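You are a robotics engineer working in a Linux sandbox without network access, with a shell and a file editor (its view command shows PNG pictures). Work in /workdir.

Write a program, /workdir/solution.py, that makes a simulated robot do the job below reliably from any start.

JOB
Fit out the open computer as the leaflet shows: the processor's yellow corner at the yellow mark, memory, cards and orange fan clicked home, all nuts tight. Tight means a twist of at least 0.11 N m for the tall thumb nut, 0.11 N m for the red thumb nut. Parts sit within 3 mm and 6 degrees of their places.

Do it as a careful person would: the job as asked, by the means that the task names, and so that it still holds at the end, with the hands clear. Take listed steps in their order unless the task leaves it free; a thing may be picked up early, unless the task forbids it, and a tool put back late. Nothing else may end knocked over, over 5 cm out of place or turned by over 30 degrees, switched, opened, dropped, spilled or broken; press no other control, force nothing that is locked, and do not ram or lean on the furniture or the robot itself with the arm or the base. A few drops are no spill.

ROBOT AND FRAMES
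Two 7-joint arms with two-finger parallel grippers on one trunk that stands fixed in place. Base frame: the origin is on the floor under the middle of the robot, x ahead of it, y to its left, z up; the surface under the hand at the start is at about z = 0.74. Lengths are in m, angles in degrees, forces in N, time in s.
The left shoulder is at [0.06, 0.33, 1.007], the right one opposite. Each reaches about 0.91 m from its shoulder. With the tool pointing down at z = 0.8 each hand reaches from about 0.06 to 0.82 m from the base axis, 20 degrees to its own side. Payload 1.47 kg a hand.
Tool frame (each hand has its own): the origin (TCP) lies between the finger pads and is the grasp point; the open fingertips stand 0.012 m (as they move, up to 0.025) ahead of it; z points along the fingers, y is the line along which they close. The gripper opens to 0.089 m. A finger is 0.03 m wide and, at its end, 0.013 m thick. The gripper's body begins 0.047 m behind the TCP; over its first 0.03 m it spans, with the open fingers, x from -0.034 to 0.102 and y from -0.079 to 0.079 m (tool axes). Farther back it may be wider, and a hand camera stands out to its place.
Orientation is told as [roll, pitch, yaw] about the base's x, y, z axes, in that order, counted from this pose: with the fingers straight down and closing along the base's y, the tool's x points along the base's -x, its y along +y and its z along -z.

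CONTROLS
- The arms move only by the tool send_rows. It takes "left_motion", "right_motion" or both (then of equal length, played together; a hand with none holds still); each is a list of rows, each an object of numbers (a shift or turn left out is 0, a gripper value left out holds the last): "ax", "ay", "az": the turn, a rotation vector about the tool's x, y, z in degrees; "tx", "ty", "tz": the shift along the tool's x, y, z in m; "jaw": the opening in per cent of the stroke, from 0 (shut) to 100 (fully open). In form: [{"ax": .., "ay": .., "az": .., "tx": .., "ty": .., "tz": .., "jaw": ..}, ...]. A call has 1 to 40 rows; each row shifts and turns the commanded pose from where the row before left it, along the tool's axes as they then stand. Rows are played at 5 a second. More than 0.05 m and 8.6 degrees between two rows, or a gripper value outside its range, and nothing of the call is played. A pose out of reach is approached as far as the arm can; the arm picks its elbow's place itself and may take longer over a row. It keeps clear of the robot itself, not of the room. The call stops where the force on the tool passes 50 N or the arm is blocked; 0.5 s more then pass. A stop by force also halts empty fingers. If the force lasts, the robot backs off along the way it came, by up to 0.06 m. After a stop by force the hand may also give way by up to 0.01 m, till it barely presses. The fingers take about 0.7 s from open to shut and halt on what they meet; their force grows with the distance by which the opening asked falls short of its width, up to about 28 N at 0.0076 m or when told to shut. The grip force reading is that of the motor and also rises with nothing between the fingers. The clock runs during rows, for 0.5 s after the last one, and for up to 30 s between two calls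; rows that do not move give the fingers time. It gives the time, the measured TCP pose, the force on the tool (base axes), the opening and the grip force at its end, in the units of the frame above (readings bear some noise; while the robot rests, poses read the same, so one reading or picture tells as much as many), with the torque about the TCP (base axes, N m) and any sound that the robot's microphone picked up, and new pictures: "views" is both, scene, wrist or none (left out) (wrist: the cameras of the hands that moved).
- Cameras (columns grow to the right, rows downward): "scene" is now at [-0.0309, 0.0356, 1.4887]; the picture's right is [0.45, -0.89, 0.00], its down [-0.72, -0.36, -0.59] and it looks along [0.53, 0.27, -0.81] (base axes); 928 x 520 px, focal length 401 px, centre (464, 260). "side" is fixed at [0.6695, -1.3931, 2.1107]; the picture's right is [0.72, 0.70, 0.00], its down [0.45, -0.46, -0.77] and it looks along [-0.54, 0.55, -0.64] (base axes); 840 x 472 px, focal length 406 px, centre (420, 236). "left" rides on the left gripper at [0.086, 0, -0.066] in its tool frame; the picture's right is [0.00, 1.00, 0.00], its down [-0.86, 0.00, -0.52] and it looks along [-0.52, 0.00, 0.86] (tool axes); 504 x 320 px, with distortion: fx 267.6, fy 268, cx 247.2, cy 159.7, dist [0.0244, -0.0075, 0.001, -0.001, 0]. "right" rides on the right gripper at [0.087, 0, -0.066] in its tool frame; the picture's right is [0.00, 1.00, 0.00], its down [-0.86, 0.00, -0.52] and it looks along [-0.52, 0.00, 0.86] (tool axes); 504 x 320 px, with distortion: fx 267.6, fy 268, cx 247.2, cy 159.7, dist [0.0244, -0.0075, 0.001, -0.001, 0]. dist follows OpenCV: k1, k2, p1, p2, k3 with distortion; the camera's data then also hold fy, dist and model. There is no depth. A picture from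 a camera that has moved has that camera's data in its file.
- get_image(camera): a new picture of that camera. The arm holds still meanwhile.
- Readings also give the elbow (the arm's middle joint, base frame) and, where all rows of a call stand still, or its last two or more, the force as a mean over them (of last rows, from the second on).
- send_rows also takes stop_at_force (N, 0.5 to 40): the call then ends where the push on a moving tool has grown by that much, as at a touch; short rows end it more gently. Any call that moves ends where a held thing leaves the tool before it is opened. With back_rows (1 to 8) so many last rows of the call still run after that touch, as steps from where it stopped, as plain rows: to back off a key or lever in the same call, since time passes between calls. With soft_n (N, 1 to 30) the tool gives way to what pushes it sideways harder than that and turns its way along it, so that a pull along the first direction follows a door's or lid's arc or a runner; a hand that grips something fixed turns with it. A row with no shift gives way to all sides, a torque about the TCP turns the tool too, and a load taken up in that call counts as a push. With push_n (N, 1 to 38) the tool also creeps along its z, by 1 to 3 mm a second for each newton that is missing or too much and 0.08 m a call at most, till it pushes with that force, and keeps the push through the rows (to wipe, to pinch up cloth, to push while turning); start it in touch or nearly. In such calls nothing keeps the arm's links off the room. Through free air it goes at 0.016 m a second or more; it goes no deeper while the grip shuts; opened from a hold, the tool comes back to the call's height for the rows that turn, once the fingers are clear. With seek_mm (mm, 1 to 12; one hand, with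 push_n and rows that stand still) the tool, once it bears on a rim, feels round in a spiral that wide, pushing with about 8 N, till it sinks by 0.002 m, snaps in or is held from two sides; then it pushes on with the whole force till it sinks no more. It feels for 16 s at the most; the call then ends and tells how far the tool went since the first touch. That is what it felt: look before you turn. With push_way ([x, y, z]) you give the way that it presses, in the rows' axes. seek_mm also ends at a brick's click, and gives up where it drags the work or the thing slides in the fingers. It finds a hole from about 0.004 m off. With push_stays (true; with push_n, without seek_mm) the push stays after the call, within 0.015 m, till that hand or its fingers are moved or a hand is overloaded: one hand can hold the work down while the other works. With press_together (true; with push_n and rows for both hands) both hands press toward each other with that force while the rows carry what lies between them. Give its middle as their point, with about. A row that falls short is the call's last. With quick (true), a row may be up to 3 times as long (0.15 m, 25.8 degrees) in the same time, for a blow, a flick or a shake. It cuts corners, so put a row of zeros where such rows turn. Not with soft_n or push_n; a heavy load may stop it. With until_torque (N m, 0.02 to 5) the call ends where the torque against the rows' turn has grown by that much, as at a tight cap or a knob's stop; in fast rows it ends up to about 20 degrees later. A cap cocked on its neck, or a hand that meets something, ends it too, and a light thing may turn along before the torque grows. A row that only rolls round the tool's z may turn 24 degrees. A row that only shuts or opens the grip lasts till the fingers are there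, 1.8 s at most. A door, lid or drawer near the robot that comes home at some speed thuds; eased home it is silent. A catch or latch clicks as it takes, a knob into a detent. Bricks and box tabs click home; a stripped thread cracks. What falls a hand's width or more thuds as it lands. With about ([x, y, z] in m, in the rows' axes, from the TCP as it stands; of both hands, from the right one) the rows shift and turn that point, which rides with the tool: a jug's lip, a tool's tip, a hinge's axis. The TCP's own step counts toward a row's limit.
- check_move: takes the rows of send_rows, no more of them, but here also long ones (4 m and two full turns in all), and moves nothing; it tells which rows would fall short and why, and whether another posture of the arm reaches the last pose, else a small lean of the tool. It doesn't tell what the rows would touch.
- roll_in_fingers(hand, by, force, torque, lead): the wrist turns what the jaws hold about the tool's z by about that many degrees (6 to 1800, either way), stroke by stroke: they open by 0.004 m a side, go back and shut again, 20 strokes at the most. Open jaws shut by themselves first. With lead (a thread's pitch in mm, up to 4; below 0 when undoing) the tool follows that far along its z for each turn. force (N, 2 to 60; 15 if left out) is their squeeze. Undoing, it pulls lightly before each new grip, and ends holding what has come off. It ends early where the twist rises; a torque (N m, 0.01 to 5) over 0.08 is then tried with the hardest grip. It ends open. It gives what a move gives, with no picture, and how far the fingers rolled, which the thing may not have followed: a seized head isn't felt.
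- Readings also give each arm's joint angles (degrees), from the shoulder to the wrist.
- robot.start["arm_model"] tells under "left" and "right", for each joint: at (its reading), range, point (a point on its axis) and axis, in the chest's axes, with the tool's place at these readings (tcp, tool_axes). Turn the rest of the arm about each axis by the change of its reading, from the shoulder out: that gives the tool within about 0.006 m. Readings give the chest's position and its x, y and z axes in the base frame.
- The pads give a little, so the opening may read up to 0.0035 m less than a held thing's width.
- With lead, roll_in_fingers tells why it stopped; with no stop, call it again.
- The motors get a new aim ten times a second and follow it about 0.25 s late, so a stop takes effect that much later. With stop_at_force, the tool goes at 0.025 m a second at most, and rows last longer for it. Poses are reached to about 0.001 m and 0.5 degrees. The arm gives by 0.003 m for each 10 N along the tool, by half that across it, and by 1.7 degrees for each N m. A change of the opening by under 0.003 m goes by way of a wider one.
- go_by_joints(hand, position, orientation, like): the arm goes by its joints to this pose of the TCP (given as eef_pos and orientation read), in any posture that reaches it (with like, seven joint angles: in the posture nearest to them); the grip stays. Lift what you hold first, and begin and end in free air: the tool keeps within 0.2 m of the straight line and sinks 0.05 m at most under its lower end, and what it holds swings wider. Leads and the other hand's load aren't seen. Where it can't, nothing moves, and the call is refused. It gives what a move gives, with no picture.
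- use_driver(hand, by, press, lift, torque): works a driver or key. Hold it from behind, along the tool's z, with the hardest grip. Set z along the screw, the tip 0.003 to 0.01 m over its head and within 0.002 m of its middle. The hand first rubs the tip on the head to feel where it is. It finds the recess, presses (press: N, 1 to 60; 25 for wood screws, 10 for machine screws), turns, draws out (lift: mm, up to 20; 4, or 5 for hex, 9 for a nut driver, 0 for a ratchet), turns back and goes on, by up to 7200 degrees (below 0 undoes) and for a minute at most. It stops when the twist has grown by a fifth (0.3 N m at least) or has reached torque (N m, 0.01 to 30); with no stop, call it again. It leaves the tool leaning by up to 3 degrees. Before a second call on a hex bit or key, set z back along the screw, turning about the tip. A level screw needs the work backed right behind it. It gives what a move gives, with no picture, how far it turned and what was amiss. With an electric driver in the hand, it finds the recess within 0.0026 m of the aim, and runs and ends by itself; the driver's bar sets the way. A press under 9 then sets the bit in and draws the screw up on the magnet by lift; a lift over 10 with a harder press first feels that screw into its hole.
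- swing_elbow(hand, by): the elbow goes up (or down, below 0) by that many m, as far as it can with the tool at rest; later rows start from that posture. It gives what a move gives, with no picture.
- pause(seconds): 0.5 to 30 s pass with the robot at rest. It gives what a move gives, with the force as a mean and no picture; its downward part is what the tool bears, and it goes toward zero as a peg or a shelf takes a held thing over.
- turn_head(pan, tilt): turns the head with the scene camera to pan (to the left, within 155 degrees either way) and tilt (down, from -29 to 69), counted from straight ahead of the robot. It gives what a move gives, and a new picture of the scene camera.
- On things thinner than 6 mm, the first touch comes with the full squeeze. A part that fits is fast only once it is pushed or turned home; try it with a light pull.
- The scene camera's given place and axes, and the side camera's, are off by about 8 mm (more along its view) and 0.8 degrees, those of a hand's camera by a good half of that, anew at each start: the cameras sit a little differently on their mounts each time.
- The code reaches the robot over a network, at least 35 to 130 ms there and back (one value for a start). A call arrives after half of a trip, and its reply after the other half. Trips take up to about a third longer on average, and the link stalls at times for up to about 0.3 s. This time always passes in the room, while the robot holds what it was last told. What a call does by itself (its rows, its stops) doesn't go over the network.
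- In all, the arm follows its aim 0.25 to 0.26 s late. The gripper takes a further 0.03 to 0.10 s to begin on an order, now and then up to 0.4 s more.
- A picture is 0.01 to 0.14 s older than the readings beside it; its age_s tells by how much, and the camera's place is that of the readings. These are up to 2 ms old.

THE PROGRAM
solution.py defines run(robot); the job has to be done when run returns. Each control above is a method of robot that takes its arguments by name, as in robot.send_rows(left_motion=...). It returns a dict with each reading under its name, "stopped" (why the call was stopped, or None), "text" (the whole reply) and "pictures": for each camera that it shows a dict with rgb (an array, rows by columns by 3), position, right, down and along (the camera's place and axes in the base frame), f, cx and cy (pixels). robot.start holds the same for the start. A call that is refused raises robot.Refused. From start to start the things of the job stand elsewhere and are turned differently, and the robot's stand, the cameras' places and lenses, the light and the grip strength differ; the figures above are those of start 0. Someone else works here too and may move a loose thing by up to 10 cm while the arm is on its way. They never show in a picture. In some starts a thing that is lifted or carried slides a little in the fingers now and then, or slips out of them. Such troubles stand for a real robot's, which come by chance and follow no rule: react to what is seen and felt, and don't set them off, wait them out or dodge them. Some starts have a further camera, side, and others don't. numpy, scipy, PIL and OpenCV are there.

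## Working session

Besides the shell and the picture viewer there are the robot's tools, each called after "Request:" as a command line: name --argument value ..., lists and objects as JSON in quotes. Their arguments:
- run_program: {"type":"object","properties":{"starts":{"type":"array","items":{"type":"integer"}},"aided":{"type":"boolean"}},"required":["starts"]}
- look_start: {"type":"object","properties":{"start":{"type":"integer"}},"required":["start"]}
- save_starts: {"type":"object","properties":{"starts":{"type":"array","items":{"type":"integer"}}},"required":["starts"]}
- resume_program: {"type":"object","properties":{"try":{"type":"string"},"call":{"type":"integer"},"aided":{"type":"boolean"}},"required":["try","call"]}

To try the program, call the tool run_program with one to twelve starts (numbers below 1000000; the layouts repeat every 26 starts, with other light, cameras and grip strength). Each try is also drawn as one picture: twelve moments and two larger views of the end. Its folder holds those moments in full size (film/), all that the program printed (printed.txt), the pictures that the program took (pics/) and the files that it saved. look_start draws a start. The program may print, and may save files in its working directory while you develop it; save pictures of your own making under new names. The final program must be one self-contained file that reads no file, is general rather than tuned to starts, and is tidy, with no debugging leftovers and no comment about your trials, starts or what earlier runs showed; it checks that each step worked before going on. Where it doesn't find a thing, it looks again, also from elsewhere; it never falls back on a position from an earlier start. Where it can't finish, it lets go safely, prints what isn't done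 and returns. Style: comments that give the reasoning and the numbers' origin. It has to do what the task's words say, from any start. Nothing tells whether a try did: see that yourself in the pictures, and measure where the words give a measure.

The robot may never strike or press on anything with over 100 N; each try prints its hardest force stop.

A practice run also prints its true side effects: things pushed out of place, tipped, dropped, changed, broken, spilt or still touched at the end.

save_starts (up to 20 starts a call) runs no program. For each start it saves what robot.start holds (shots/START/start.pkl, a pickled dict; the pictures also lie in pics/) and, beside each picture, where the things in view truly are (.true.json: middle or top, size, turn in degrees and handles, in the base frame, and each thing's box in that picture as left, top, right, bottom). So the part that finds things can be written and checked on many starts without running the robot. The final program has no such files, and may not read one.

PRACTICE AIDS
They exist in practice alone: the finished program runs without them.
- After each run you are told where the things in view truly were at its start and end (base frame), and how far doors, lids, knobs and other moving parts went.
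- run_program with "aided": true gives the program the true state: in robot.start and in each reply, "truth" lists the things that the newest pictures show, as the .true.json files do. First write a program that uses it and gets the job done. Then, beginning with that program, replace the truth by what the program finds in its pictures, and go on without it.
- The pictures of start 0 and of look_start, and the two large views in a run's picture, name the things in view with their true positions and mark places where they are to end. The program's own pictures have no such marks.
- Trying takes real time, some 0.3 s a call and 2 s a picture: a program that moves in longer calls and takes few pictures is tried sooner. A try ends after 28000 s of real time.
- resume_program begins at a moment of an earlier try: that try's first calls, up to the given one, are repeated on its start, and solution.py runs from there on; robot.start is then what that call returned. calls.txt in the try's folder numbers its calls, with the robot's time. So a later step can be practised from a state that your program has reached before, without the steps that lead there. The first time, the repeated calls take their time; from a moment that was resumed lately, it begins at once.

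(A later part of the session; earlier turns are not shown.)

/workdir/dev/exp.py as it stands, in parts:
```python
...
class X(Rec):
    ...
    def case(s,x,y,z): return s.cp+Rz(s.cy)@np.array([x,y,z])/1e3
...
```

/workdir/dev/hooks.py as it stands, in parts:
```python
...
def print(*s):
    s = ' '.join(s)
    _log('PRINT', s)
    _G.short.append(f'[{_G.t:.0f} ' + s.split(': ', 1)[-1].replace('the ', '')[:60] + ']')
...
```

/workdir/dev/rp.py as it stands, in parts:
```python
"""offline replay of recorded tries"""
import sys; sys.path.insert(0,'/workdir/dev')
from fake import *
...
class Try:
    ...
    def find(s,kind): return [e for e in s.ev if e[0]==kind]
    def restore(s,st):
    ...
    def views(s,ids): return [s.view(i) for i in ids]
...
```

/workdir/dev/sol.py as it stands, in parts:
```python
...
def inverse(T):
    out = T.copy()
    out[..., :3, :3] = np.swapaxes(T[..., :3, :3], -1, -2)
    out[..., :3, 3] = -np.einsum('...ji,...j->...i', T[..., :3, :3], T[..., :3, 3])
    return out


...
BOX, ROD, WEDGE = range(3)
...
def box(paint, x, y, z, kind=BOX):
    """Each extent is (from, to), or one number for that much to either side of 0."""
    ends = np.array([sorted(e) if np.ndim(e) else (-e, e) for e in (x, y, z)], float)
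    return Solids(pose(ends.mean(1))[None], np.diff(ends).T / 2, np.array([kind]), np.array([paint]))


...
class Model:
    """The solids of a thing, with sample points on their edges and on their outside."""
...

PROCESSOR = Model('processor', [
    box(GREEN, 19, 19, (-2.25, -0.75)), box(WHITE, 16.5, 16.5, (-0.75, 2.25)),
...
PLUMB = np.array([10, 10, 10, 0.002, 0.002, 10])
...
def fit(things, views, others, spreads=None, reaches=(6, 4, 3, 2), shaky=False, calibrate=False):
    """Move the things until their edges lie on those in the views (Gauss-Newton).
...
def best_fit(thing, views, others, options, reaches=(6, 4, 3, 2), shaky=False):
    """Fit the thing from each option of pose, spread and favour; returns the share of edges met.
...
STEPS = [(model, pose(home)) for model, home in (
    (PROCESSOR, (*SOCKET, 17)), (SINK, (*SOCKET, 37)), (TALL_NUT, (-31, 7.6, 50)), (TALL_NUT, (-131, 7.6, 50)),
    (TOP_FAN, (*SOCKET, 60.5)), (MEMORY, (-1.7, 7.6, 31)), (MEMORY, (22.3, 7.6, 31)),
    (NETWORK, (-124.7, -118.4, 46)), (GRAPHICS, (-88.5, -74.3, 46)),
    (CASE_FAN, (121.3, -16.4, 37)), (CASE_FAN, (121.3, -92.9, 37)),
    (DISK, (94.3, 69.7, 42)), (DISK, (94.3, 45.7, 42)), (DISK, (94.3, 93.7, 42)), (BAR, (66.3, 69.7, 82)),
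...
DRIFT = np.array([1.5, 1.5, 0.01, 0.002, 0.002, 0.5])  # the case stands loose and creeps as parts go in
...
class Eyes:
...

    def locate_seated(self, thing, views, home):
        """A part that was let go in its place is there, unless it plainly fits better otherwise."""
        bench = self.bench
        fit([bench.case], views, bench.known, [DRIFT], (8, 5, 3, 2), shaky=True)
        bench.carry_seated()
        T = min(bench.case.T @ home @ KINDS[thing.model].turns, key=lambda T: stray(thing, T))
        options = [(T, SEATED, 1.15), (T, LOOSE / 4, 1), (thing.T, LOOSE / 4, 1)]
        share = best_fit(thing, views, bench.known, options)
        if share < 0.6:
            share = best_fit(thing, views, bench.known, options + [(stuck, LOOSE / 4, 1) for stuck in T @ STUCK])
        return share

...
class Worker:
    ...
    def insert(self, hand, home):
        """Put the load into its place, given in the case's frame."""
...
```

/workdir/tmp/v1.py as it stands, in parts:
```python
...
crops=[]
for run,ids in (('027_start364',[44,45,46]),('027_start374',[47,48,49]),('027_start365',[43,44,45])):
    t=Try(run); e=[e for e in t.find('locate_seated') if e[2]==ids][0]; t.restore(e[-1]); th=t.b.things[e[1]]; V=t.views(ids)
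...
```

View /workdir/tmp/a.png

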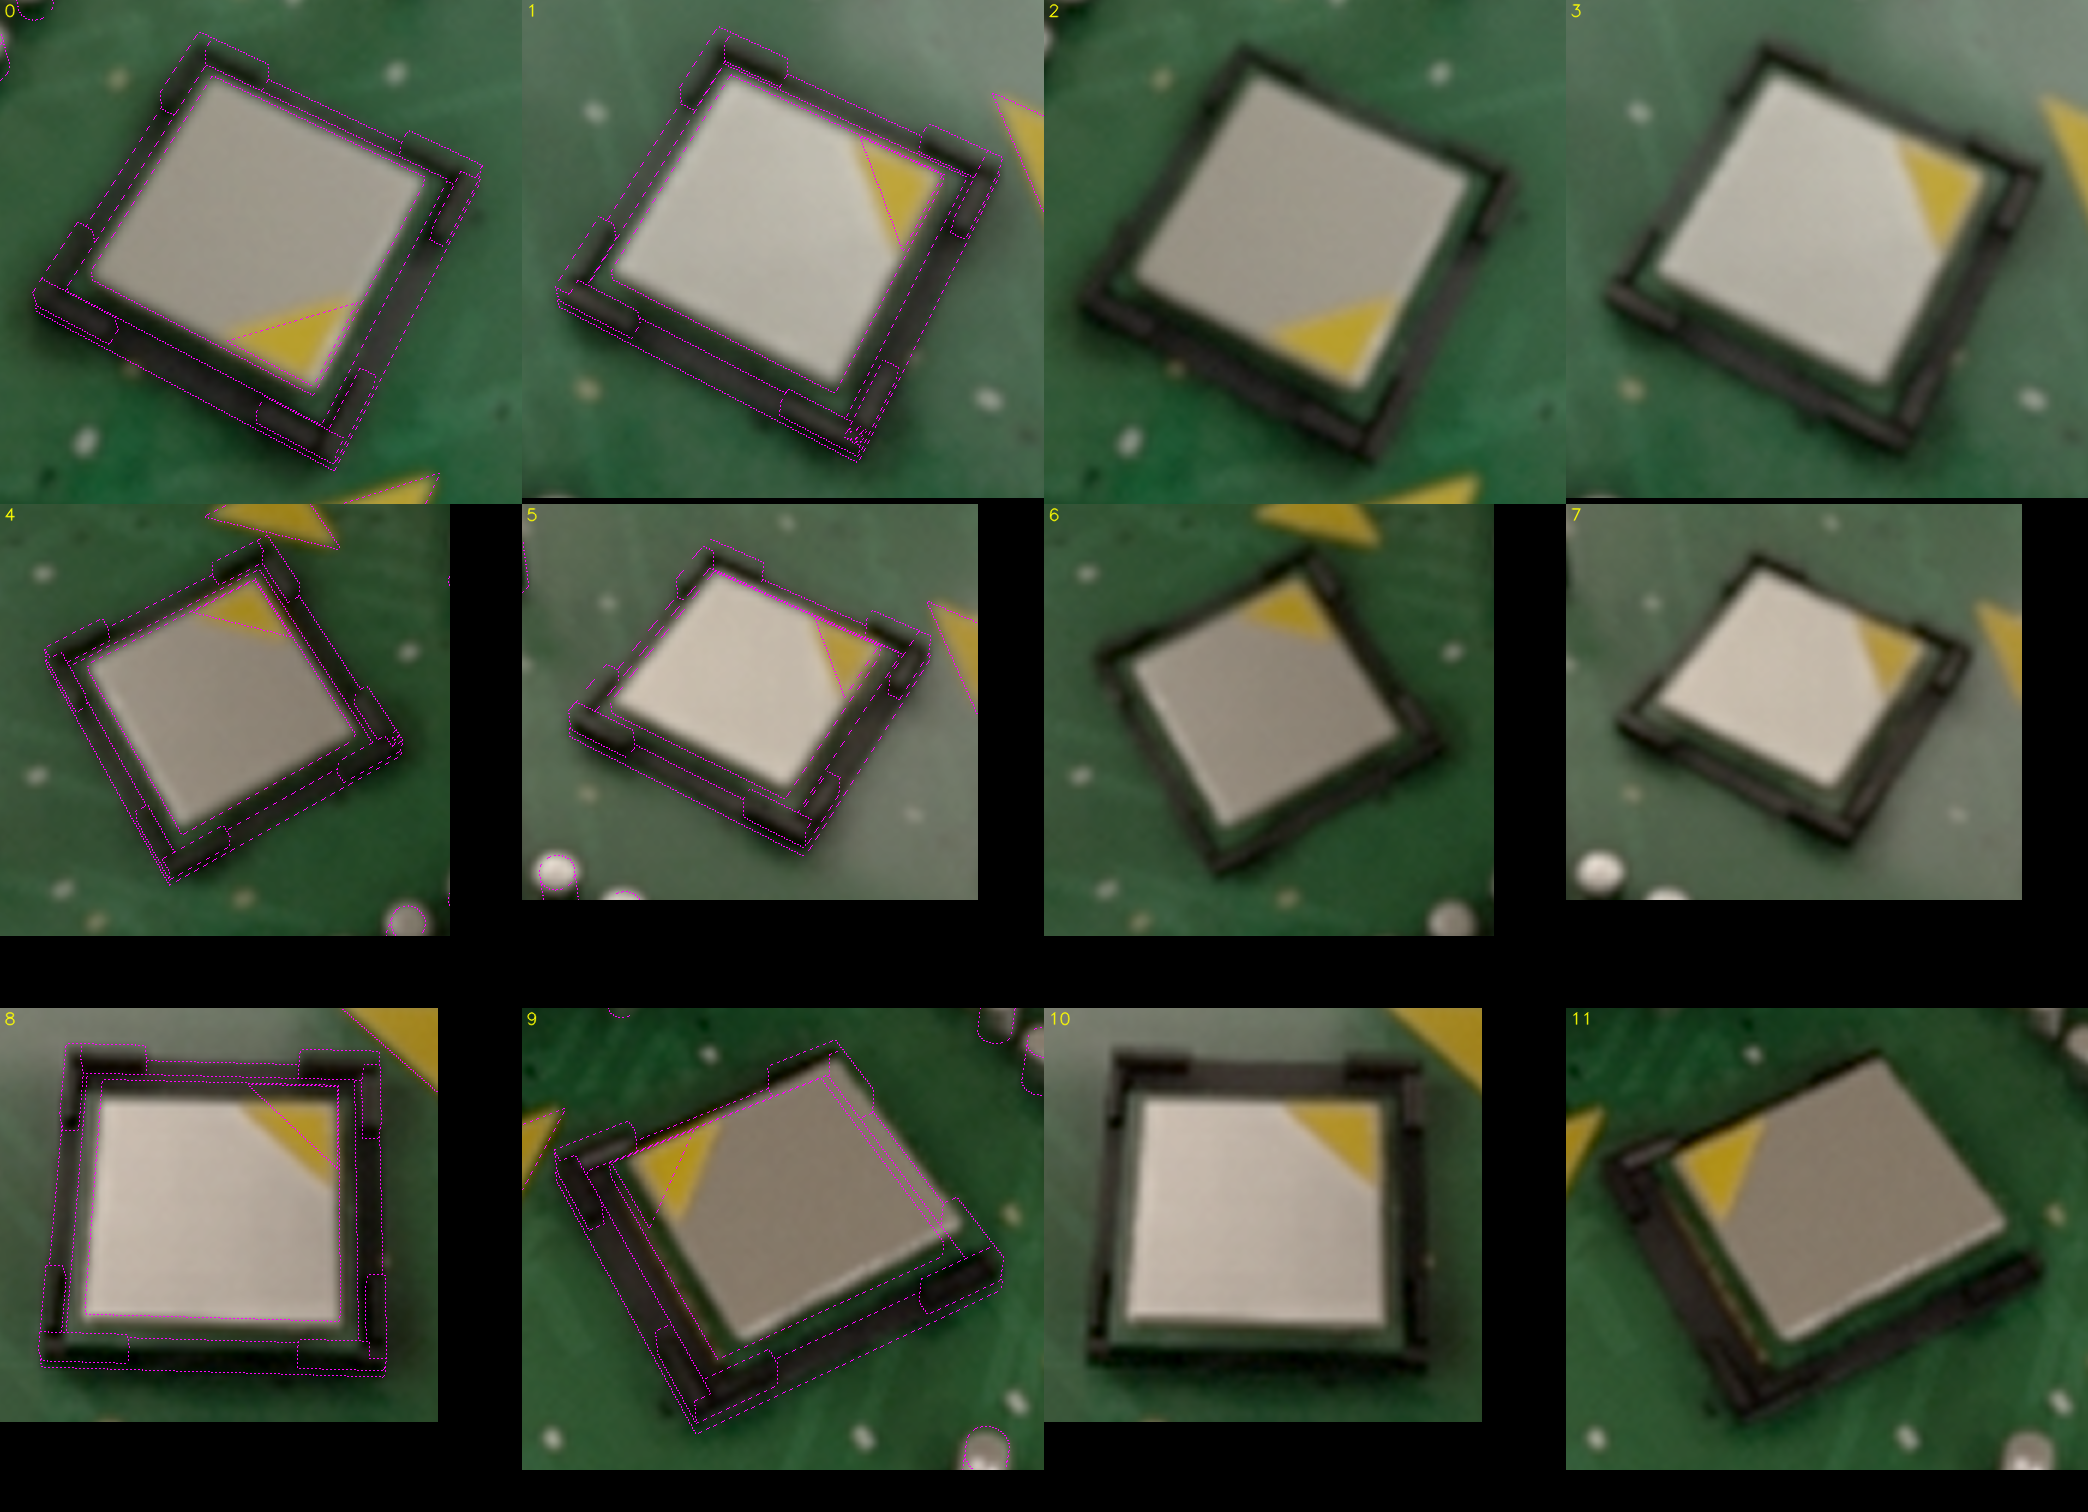

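```bash
cd /workdir && cat > tmp/t3.py <<'EOF'
import sys; sys.path.insert(0,'/workdir/dev')
from rp import *
def variant(h,side):
    return Model('processor',[box(GREEN,19,19,(-2.25,-0.75))]+([box(WHITE,h,h,(-0.75,2.25))] if side==WHITE else [box(side,h,h,(-0.75,2.15)),box(WHITE,h,h,(2.15,2.25))])+[box(YELLOW,(-h+.2,-h+13.2),(-h+.2,-h+13.2),(2,2.3),WEDGE)])
M=[variant(16.5,WHITE),variant(16.1,WHITE),variant(16.1,GREEN)]
home=STEPS[0][1]
for st in sys.argv[1:]:
    t=Try('027_start'+st)
    for e in t.find('locate_seated'):
        if len(e[2])<3 or e[-1]['things'][e[1]][0]!='processor': continue
        t.restore(e[-1]); b=t.b; th=b.things[e[1]]; V=t.views(e[2])
        fit([b.case], V, b.known, [DRIFT], (8, 5, 3, 2), shaky=True); T=b.case.T@home
        tr=[l for l in V[0].truth if l['name']=='processor'][0]; row=f"{st} tilt {tr['tilt']} {(inverse(b.case.T)@np.append(np.array(tr['centre'])*1e3,1)-home[:,3])[:3].round(0)}"
        for m in M:
            th.model=m; s=best_fit(th,V,b.known,[(T,PLUMB/4,1)],(8,6,4,3,2)); row+=f' | {s:.2f} {(inverse(b.case.T)@th.T-home)[:3,3].round(1)}'
        print(row,flush=True)
EOF
(python tmp/t3.py 364 365 368 369 372 > tmp/c1.txt 2>&1 & python tmp/t3.py 374 376 379 380 385 > tmp/c2.txt 2>&1; wait); cat tmp/c1.txt tmp/c2.txt | sed -E 's/ +/ /g'
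```

```text
364 tilt 0 [ 0. 1. -0.] | 0.50 [ 1. 0.6 -0.7] | 0.48 [0.6 0.4 0.4] | 0.60 [0.5 0.5 0.9]
364 tilt 0 [ 0. 1. -0.] | 0.49 [ 1.1 0.5 -0.5] | 0.50 [0.7 0.3 0.5] | 0.60 [0.5 0.4 1. ]
364 tilt 0 [-0. 0. -0.] | 0.56 [ 0.6 1. -0.3] | 0.60 [ 0.4 0.7 -0. ] | 0.69 [0.5 0.6 0.4]
365 tilt 5 [-0. 2. 2.] | 0.67 [0.1 4.5 1.2] | 0.76 [0.1 3.8 1.2] | 0.76 [0.3 3.9 0.8]
365 tilt 0 [-0. 1. -0.] | 0.66 [ 0.8 1.2 -0.2] | 0.68 [0.5 0.7 0.7] | 0.72 [ 1.1 0.2 -0.8]
368 tilt 0 [-0. -0. -0.] | 0.63 [ 0.6 0.2 -0.1] | 0.64 [0.2 0.1 0.7] | 0.75 [-0.2 0.2 0.5]
369 tilt 0 [ 0. 0. -0.] | 0.73 [0.8 0.8 0.8] | 0.67 [0.5 0.3 1.2] | 0.74 [0.5 0.2 1.2]
372 tilt 0 [-1. -0. -0.] | 0.63 [-0.3 -0.5 -0.5] | 0.69 [-0.3 -0.4 0.8] | 0.77 [-0.3 -0.4 1.5]
374 tilt 0 [ 0. -0. -0.] | 0.46 [ 1.3 0.3 -0.1] | 0.55 [0.6 0.3 0.7] | 0.67 [0.4 0.2 1.1]
374 tilt 0 [ 0. 1. -0.] | 0.68 [ 1.4 0.7 -0.2] | 0.57 [ 0. 1.1 -0. ] | 0.65 [-0. 1.1 -0.2]
374 tilt 0 [ 0. 1. -0.] | 0.56 [1.6 0.4 0. ] | 0.58 [0.9 0.4 0.4] | 0.75 [0.7 0.5 0.6]
374 tilt 0 [ 1. 1. -0.] | 0.73 [ 0.7 0.9 -0.3] | 0.65 [ 0.4 0.8 -0.2] | 0.73 [ 0.3 0.8 -0.1]
374 tilt 0 [ 0. 1. -0.] | 0.58 [ 0.3 0.7 -0. ] | 0.56 [0.4 0.7 0.2] | 0.70 [0.4 0.7 0.2]
376 tilt 0 [ 0. 1. -0.] | 0.41 [-0.4 1.3 -0.1] | 0.47 [-0.6 0.6 0.2] | 0.63 [-0.5 0.3 0.9]
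376 tilt 0 [-0. 0. -0.] | 0.59 [0.6 1.5 0.7] | 0.57 [ 0.1 1. -0.1] | 0.67 [ 0. 0.8 -0.1]
376 tilt 0 [ 0. 0. -0.] | 0.69 [ 0.5 0.8 -0.2] | 0.61 [0.3 0.8 0.2] | 0.71 [0.3 0.8 0.4]
376 tilt 0 [ 0. -1. -0.] | 0.72 [ 1. -0.2 -0.3] | 0.60 [ 0.4 -0.2 0.1] | 0.55 [ 0.4 -0.7 -1.8]
379 tilt 0 [-1. 0. -0.] | 0.64 [0.3 0.7 0.8] | 0.63 [0.1 0.9 0.2] | 0.79 [0.2 0.7 0.2]
380 tilt 5 [-2. 0. 2.] | 0.67 [-2.2 0.5 1.3] | 0.75 [-1.2 0.4 2.2] | 0.71 [-0.5 0.2 0.8]
380 tilt 0 [ 1. 0. -0.] | 0.67 [ 0.6 0.4 -1.1] | 0.74 [ 0.7 0.4 -0.3] | 0.86 [ 0.7 0.3 -0.1]
380 tilt 0 [ 1. 0. -0.] | 0.79 [ 0.8 0.3 -0. ] | 0.78 [0.6 0.4 0.6] | 0.85 [ 0.9 0.4 -0.1]
385 tilt 0 [-0. 0. -0.] | 0.71 [ 0. -0.2 -0.7] | 0.80 [-0.2 -0.1 0.9] | 0.84 [ 0.1 -0.3 -0.9]
```

```bash
cd /workdir && wc -l src/* && cat src/62_eyes.py
```

```text
    22 src/00_head.py
   182 src/10_geometry.py
   193 src/20_models.py
    90 src/25_colours.py
    95 src/30_views.py
   117 src/35_fit.py
   249 src/40_search.py
   208 src/50_arms.py
    93 src/55_parts.py
   131 src/60_bench.py
   259 src/62_eyes.py
   191 src/70_plan.py
   424 src/80_work.py
  2254 total
# --------------------------------------------------------------------- looking
# How far a thing may be from where it is thought to be, in mm and degrees.  Neighbouring edge
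# points err alike, so a spread that is to hold its own against them is a quarter of the true one.
STILL = np.array([4, 4, 0.2, 0.3, 0.3, 4])  # measured before, and not touched since
GRIPPED = np.array([0.2, 0.05, 0.2, 0.1, 0.5, 0.1])  # in the tool's axes, as the fingers shut on it
SLID = np.array([1.5, 0.1, 3, 0.3, 5, 0.3])  # the pads fix all but two slides and a swing
SLIDES = np.array([(x, 0, z, 0, swing, 0) for x, z, swing in (
    (0, 0, 0), (0, 6, 0), (0, 12, 0), (6, 0, 0), (-6, 0, 0), (0, 2, 10), (0, 2, -10))], float)
SEATED = np.array([0.5, 0.5, 0.05, 0.1, 0.1, 1])
STUCK = pose([8 * Z] + [6 * Z] * 4, 12 * np.array([0 * Z, X, -X, Y, -Y]))  # ways to stick above the seat
ON_STUD = np.array([0.1, 0.1, 2, 0.1, 0.1, 0.1])
DRIFT = np.array([1.5, 1.5, 0.01, 0.002, 0.002, 0.5])  # the case stands loose and creeps as parts go in


def upright(thing):
    """Of the poses in which a part looks alike, the one with z most nearly up; a lying nut gets a level y."""
    if thing.model not in KINDS:
        return thing.T
    kind = KINDS[thing.model]
    T = max(thing.T @ kind.twins, key=lambda T: T[2, 2])
    return T @ spin(Z, np.degrees(np.arctan2(T[2, 1], T[2, 0]))) if kind.round and abs(T[2, 2]) < 0.99 else T


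class Eyes:
    """Takes pictures with the hand cameras and keeps the bench's things up to date by them."""

    def __init__(self, bench):
        self.bench = bench

    def look(self, hand):
        picture = hand.picture()
        tools = {h: h.tool for h in self.bench.hands}
        # The picture and the readings each tell the tool's pose with a noise of their own.
        tools[hand] = nudged(hand.tool, difference(camera_pose(picture) @ inverse(MOUNT), hand.tool) / 2)
        robot = Solids.join([part for h, T in tools.items() for part in (
            fingers(h.width).at(T), palm(h.width).at(T), h.arm.solids(h.joints))] + [CAMERA.at(tools[self.bench.other(hand)])])
        robot.half = robot.half + 1
        view = View(picture, hand, tools, robot, hand.mount)
        view.gain = hand.gain
        return view

    def look_at(self, hand, spots, distance):
        """One view of each spot, from directions that differ and that nothing blocks."""
        bench, other, views = self.bench, self.bench.other(hand), []
        turns = FROM_ASIDE if other.load else FROM_ABOVE
        turns, scales = np.tile(turns, (3, 1, 1)), np.repeat([1, 1.25, 1.6], len(turns))
        sight = (turns @ hand.mount)[:, :3, :3] @ unit(Z - 0.15 * Y)  # the fingers hide the picture's foot
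        if not other.load:
            bench.park(other)
        fixed, screens = bench.round_about(hand), Solids.join([bench.obstacles(), gripper(other.width).at(other.tool)])
        for spot in spots:
            tools = shifted(turns, spot - (distance * scales)[:, None] * sight - turns[:, :3, :3] @ hand.mount[:3, 3])
            joints, strain = hand.arm.postures(tools)
            cost = (strain + np.abs(joints - hand.joints).max(2) / 150).min(1) + 3 * scales
            cost += RANDOM.random(len(cost)) / 2  # so that a second look round differs from the first
            cost[(clearance(hand.body(), tools, fixed) < 15) | (norm((tools - other.tool)[:, :3, 3]) < APART)] = np.inf
            cost += 2 * (clearance(box(ANY, 1, 1, 1), pose(spot - 30 * sight), screens, -200 * sight) < 0)
            for view in views:
                toward = view.camera[:3, 3] - spot
                apart = norm(unit(toward) + sight) + norm(view.camera[:3, 0] - (tools @ hand.mount)[:, :3, 0]) / 4
                cost += 3 * np.exp(-(apart / 0.6) ** 2) * (norm(toward) < 1.5 * distance)
            for k in np.argsort(cost)[:min(np.isfinite(cost).sum(), 4)]:
                try:
                    bench.travel(hand, tools[k], alone=False)
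                except Mishap:
                    continue
                views.append(self.look(hand))
                break
        return views

    def cover(self, hand):
        """Views of the table as far as the hand sees it, row by row; each shows about 560 x 360 mm."""
        bench = self.bench
        xs, ys = (np.linspace(a + 70, b - 80, n) for (a, b), n in ((bench.x, 3), (bench.y, 6)))
        spots = np.array([(x, y, TABLE) for k, y in enumerate(ys) for x in xs[::(-1) ** k]])
        spots = spots[(norm(spots - hand.arm.shoulder) < 1000) & (spots[:, 1] < hand.arm.shoulder[1] + 500)]
        return self.look_at(hand, [spot for spot in spots if not bench.under_leaflet(spot)], 290)

    def identify(self, views, wanted, near=None, patient=True):
        """Search the views for those of the things that are lost, all over the table or `near` a spot.

        The clearest finds are taken first, and the pixels that they explain count no more.  Later
        rounds go through the table in bands, as a false trail in one could outweigh a faint true one.
        The second tries resting poses only: two black fans side by side look like one lying across them.
        """
        bench = self.bench
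        x, y = (bench.x + (-30, 30), bench.y + (-30, 30)) if near is None else near[:2, None] + (-170, 170)
        canvases = [Canvas(view, bench.known) for view in views]
        for least, floating, bands, free in ((0.55, 8, 1, 1), (0.45, 8, 2, 0), (0.45, 8, 4, 1), (0.33, 25, 3, 1))[:3 + patient]:
            for thing in [t for t in wanted if t.T is None and t.seat is None]:
                model, seeds = thing.model, [] if thing.last is None else [*thing.last @ spin(Z, (0, 180))]
                if model in RACK_SLOTS and bench.rack.T is not None:
                    seeds += [slot for T in bench.rack.T @ spin(Z, (0, 180)) for slot in T @ RACK_SLOTS[model]]
                finds = []
                for band in itertools.pairwise(np.linspace(*y, 1 + (bands if model.loose and near is None else 1))):
                    # The leaflet leans against the wall at the back.
                    found, like, met = search(model, canvases, bench.known, x + (300 * (model is LEAFLET), 0), band,
                                              [T for T in seeds if band[0] < T[1, 3] < band[1]], free and model.loose)
                    plausible = (like > 0.3 * (met < 0.55) and not bench.under_leaflet(found.T[:3, 3])
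                                 and -10 < gap_of(found, bench.known) < floating + 10 * (bench.rack.T is None))
                    if plausible and met > least if model.loose else met > (0.1 if like > 0.8 or model is RACK else 0.2):
                        finds.append((met, found))
                if finds:
                    met, found = max(finds, key=lambda find: find[0])
                    thing.T = upright(found)
                    thing.sure = not model.loose or met > 0.6 and thing.T[2, 2] > 0.9995 and model.radius > 30
                    for canvas in canvases:
                        canvas.paint(thing, keep=True)

    def survey(self):
        """Find the table, the case and everything else, and calibrate the cameras on them."""
        bench, hand = self.bench, self.bench.left
        views = []
        for goal in OVERVIEW:
            bench.travel(hand, goal)
            views.append(self.look(hand))
        hand.gain[:] = balance(views)
        bench.set_table(find_table(views))
        self.identify(views, [bench.leaflet])
        views += self.cover(hand)
        self.identify(views[:3] + views[3::4], [bench.case])
        if bench.case.T is None:
            raise Mishap('the case is nowhere to be seen')
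        close = self.look_at(hand, apply(bench.case.T, np.array([(-90, 40, 0), (-90, -60, 0), (60, -60, 0), (60, 60, 0)])), 260)
        fit([bench.case], views[:3] + close, bench.known, [LEVEL], (16, 12, 8, 5), calibrate=True)
        fit([bench.case], views + close, bench.known, [LEVEL], (6, 4, 3, 2), shaky=True, calibrate=True)
        bench.set_table(find_table(views + close))
        bench.leaflet.lose()
        self.identify(views, bench.things, patient=False)
        self.settle_rack(views)
        things = bench.known[1:]
        fit(things, views + close, bench.known, [freedom(t) for t in things], (3, 2), shaky=True, calibrate=True)
        # The right camera is calibrated on what the left one has measured.
        corner = min(apply(bench.case.T, CASE.corners * (0.7, 0.7, 0)), key=lambda p: norm(p - bench.right.arm.shoulder))
        more = self.cover(bench.right) + self.look_at(bench.right, corner + np.array([120 * X, 0 * X]), 280)
        bench.right.gain[:] = balance(more)
        things = [t for t in things if t is not bench.leaflet]
        fit(things, more, bench.known, [STILL / 20] * len(things), (12, 8, 5, 3, 2), shaky=True, calibrate=True)
        self.identify(views + more, bench.things)

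    def settle_rack(self, views):
        """The rack shows best once the parts in it are explained, and it must have them in its slots."""
        bench, rack = self.bench, self.bench.rack
        if rack.T is not None:
            rack.lose()
        self.identify(views, [rack])
        parts, turns = [t for t in bench.known if t.model in RACK_SLOTS], spin(Z, (0, 180))
        options = [] if rack.T is None else [*rack.T @ turns]
        options += [T @ inverse(slot) for t in parts if t.T[2, 2] > 0.99 for T in t.T @ turns for slot in RACK_SLOTS[t.model]]
        if options:
            rack.T = max(options, key=lambda T: sum(norm((T @ RACK_SLOTS[t.model] - t.T)[:, :3, 3]).min() < 15 for t in parts))
            refit(rack, views, bench.known)
            rack.sure = True

    def review(self, views):
        """Mark as lost the things whose colours are plainly missing where they should show."""
        bench = self.bench
        canvases = [Canvas(view, bench.known) for view in views]
        for thing in bench.known:
            if (thing.model.loose or thing.model in (RACK, PEG_BOARD)) and not thing.hand and thing.seat is None:
                _, like, pixels = np.sum([c.paint(thing) for c in canvases], 0)
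                if like < -0.5 * pixels - 100:
                    thing.lose()

    def measure(self, thing, views):
        """Fit a thing anew to close views; if it does not show in them where it was, it is lost."""
        bench = self.bench
        thing.lose()
        found, like, met = polish(thing.model, thing.last[None], [Canvas(v, bench.known) for v in views], bench.known)
        if thing.model.loose:
            met = settle(found, views, bench.known)
        if met > 0.5 and like > 0 or met > 0.35 and like > 0.5:
            thing.T, thing.sure, thing.views = upright(found), True, views

    def look_round(self, spots, distance):
        """Views of the spots by the left hand, unless only the right is free or it is much nearer."""
        hand = min(self.bench.hands, key=lambda h: norm(spots[0] - h.arm.shoulder) + 80 * (h.name == 'right') + FAR * bool(h.load))
        return self.look_at(hand, spots, distance)

    def inspect(self, thing):
        """Measure a thing closely from three sides; if it is not there, search round about, then everywhere."""
        bench, views = self.bench, []
        if thing.T is not None:
            views = self.look_round([thing.T[:3, 3]] * 3, 220 + thing.model.radius / 2 * (not thing.model.loose))
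            self.measure(thing, views)
        if thing.T is None and thing.last is not None:
            spot = np.append(thing.last[:2, 3], TABLE + 20)
            views += self.look_round(spot + 40 * np.array([X, Y, -X, -Y]), 300)
            self.review(views)
            self.identify(views, bench.things, spot)
        if thing.T is None:
            views = [view for hand in bench.hands if not hand.load for view in self.cover(hand)]
            self.review(views)
            self.identify(views, bench.things)
        if thing.T is None:
            raise Mishap(f'the {thing.model.name} is nowhere to be seen')

    def locate(self, thing, views):
        """Measure anew a thing that should be where it was; the newest view must show it there."""
        bench, first = self.bench, thing.T
        if thing.hand:
            return self.locate_held(thing, views)
        spread = DRIFT if thing is bench.case else STILL
        share, count = fit([thing], views[-1:], bench.known, [spread], (8, 5, 3, 2))
        if share * count < 0.25 * count - (20 if thing is bench.case else 2):  # a load may hide nearly all of the case
            thing.T, thing.sure = first, False
            raise Mishap(f'the {thing.model.name} is not where it was')
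        thing.T = first
        if thing.views and thing.model.loose:
            settle(thing, thing.views + views, bench.known)
        else:
            fit([thing], views, bench.known, [spread], (8, 5, 3, 2), shaky=True)
        bench.carry_seated()

    def locate_held(self, thing, views):
        """A held thing sits as it was gripped, unless it plainly fits better where it may have slid to."""
        first, known, reaches = thing.T, self.bench.known, (12, 8, 5, 3, 2)
        share = fit([thing], views, known, [GRIPPED], reaches, shaky=True)[0]
        if share < 0.6 or stray(thing, first) > 2.5:
            options = [(first, GRIPPED, 1.2)] + [(T, SLID, 1) for T in nudged(first, SLIDES)]
            if best_fit(thing, views, known, options, reaches, shaky=True) < 0.25:
                thing.T = first

    def inspect_held(self, hand):
        """Its own camera sees a load from one side only, so the other one measures where it has slid to."""
        bench, thing = self.bench, hand.load
        goal = shifted(hand.aim, (max(bench.x[0] + 130, 440), 130, HIGH + 90) - bench.place(thing)[:3, 3])
        thing.sure = True
        bench.travel(hand, goal)
        views = self.look_at(bench.other(hand), [bench.place(thing)[:3, 3]] * 3, 260)
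        if len(views) > 1:
            self.locate_held(thing, views)

    def locate_seated(self, thing, views, home):
        """A part that was let go in its place is there, unless it plainly fits better otherwise."""
        bench = self.bench
        fit([bench.case], views, bench.known, [DRIFT], (8, 5, 3, 2), shaky=True)
        bench.carry_seated()
        T = min(bench.case.T @ home @ KINDS[thing.model].turns, key=lambda T: stray(thing, T))
        options = [(T, SEATED, 1.15), (T, LOOSE / 4, 1), (thing.T, LOOSE / 4, 1)]
        share = best_fit(thing, views, bench.known, options)
        if share < 0.6:
            share = best_fit(thing, views, bench.known, options + [(stuck, LOOSE / 4, 1) for stuck in T @ STUCK])
        return share

    def inspect_seated(self, thing, home):
        """Measure from three sides a part that should be in its place or nearly so."""
        views = self.look_round([thing.T[:3, 3]] * 3, 220)
        if self.locate_seated(thing, views, home) > 0.4:
            thing.sure = True
        else:
            self.measure(thing, views)

    def locate_nut(self, nut, views, home):
        """Measure how far down its stud a nut is."""
        bench = self.bench
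        self.locate(bench.case, views)
        best_fit(nut, views, bench.known, [(bench.case.T @ shifted(home, up * Z), ON_STUD, 1) for up in (0, 3, 6)])
        nut.seat = inverse(bench.case.T) @ nut.T
```

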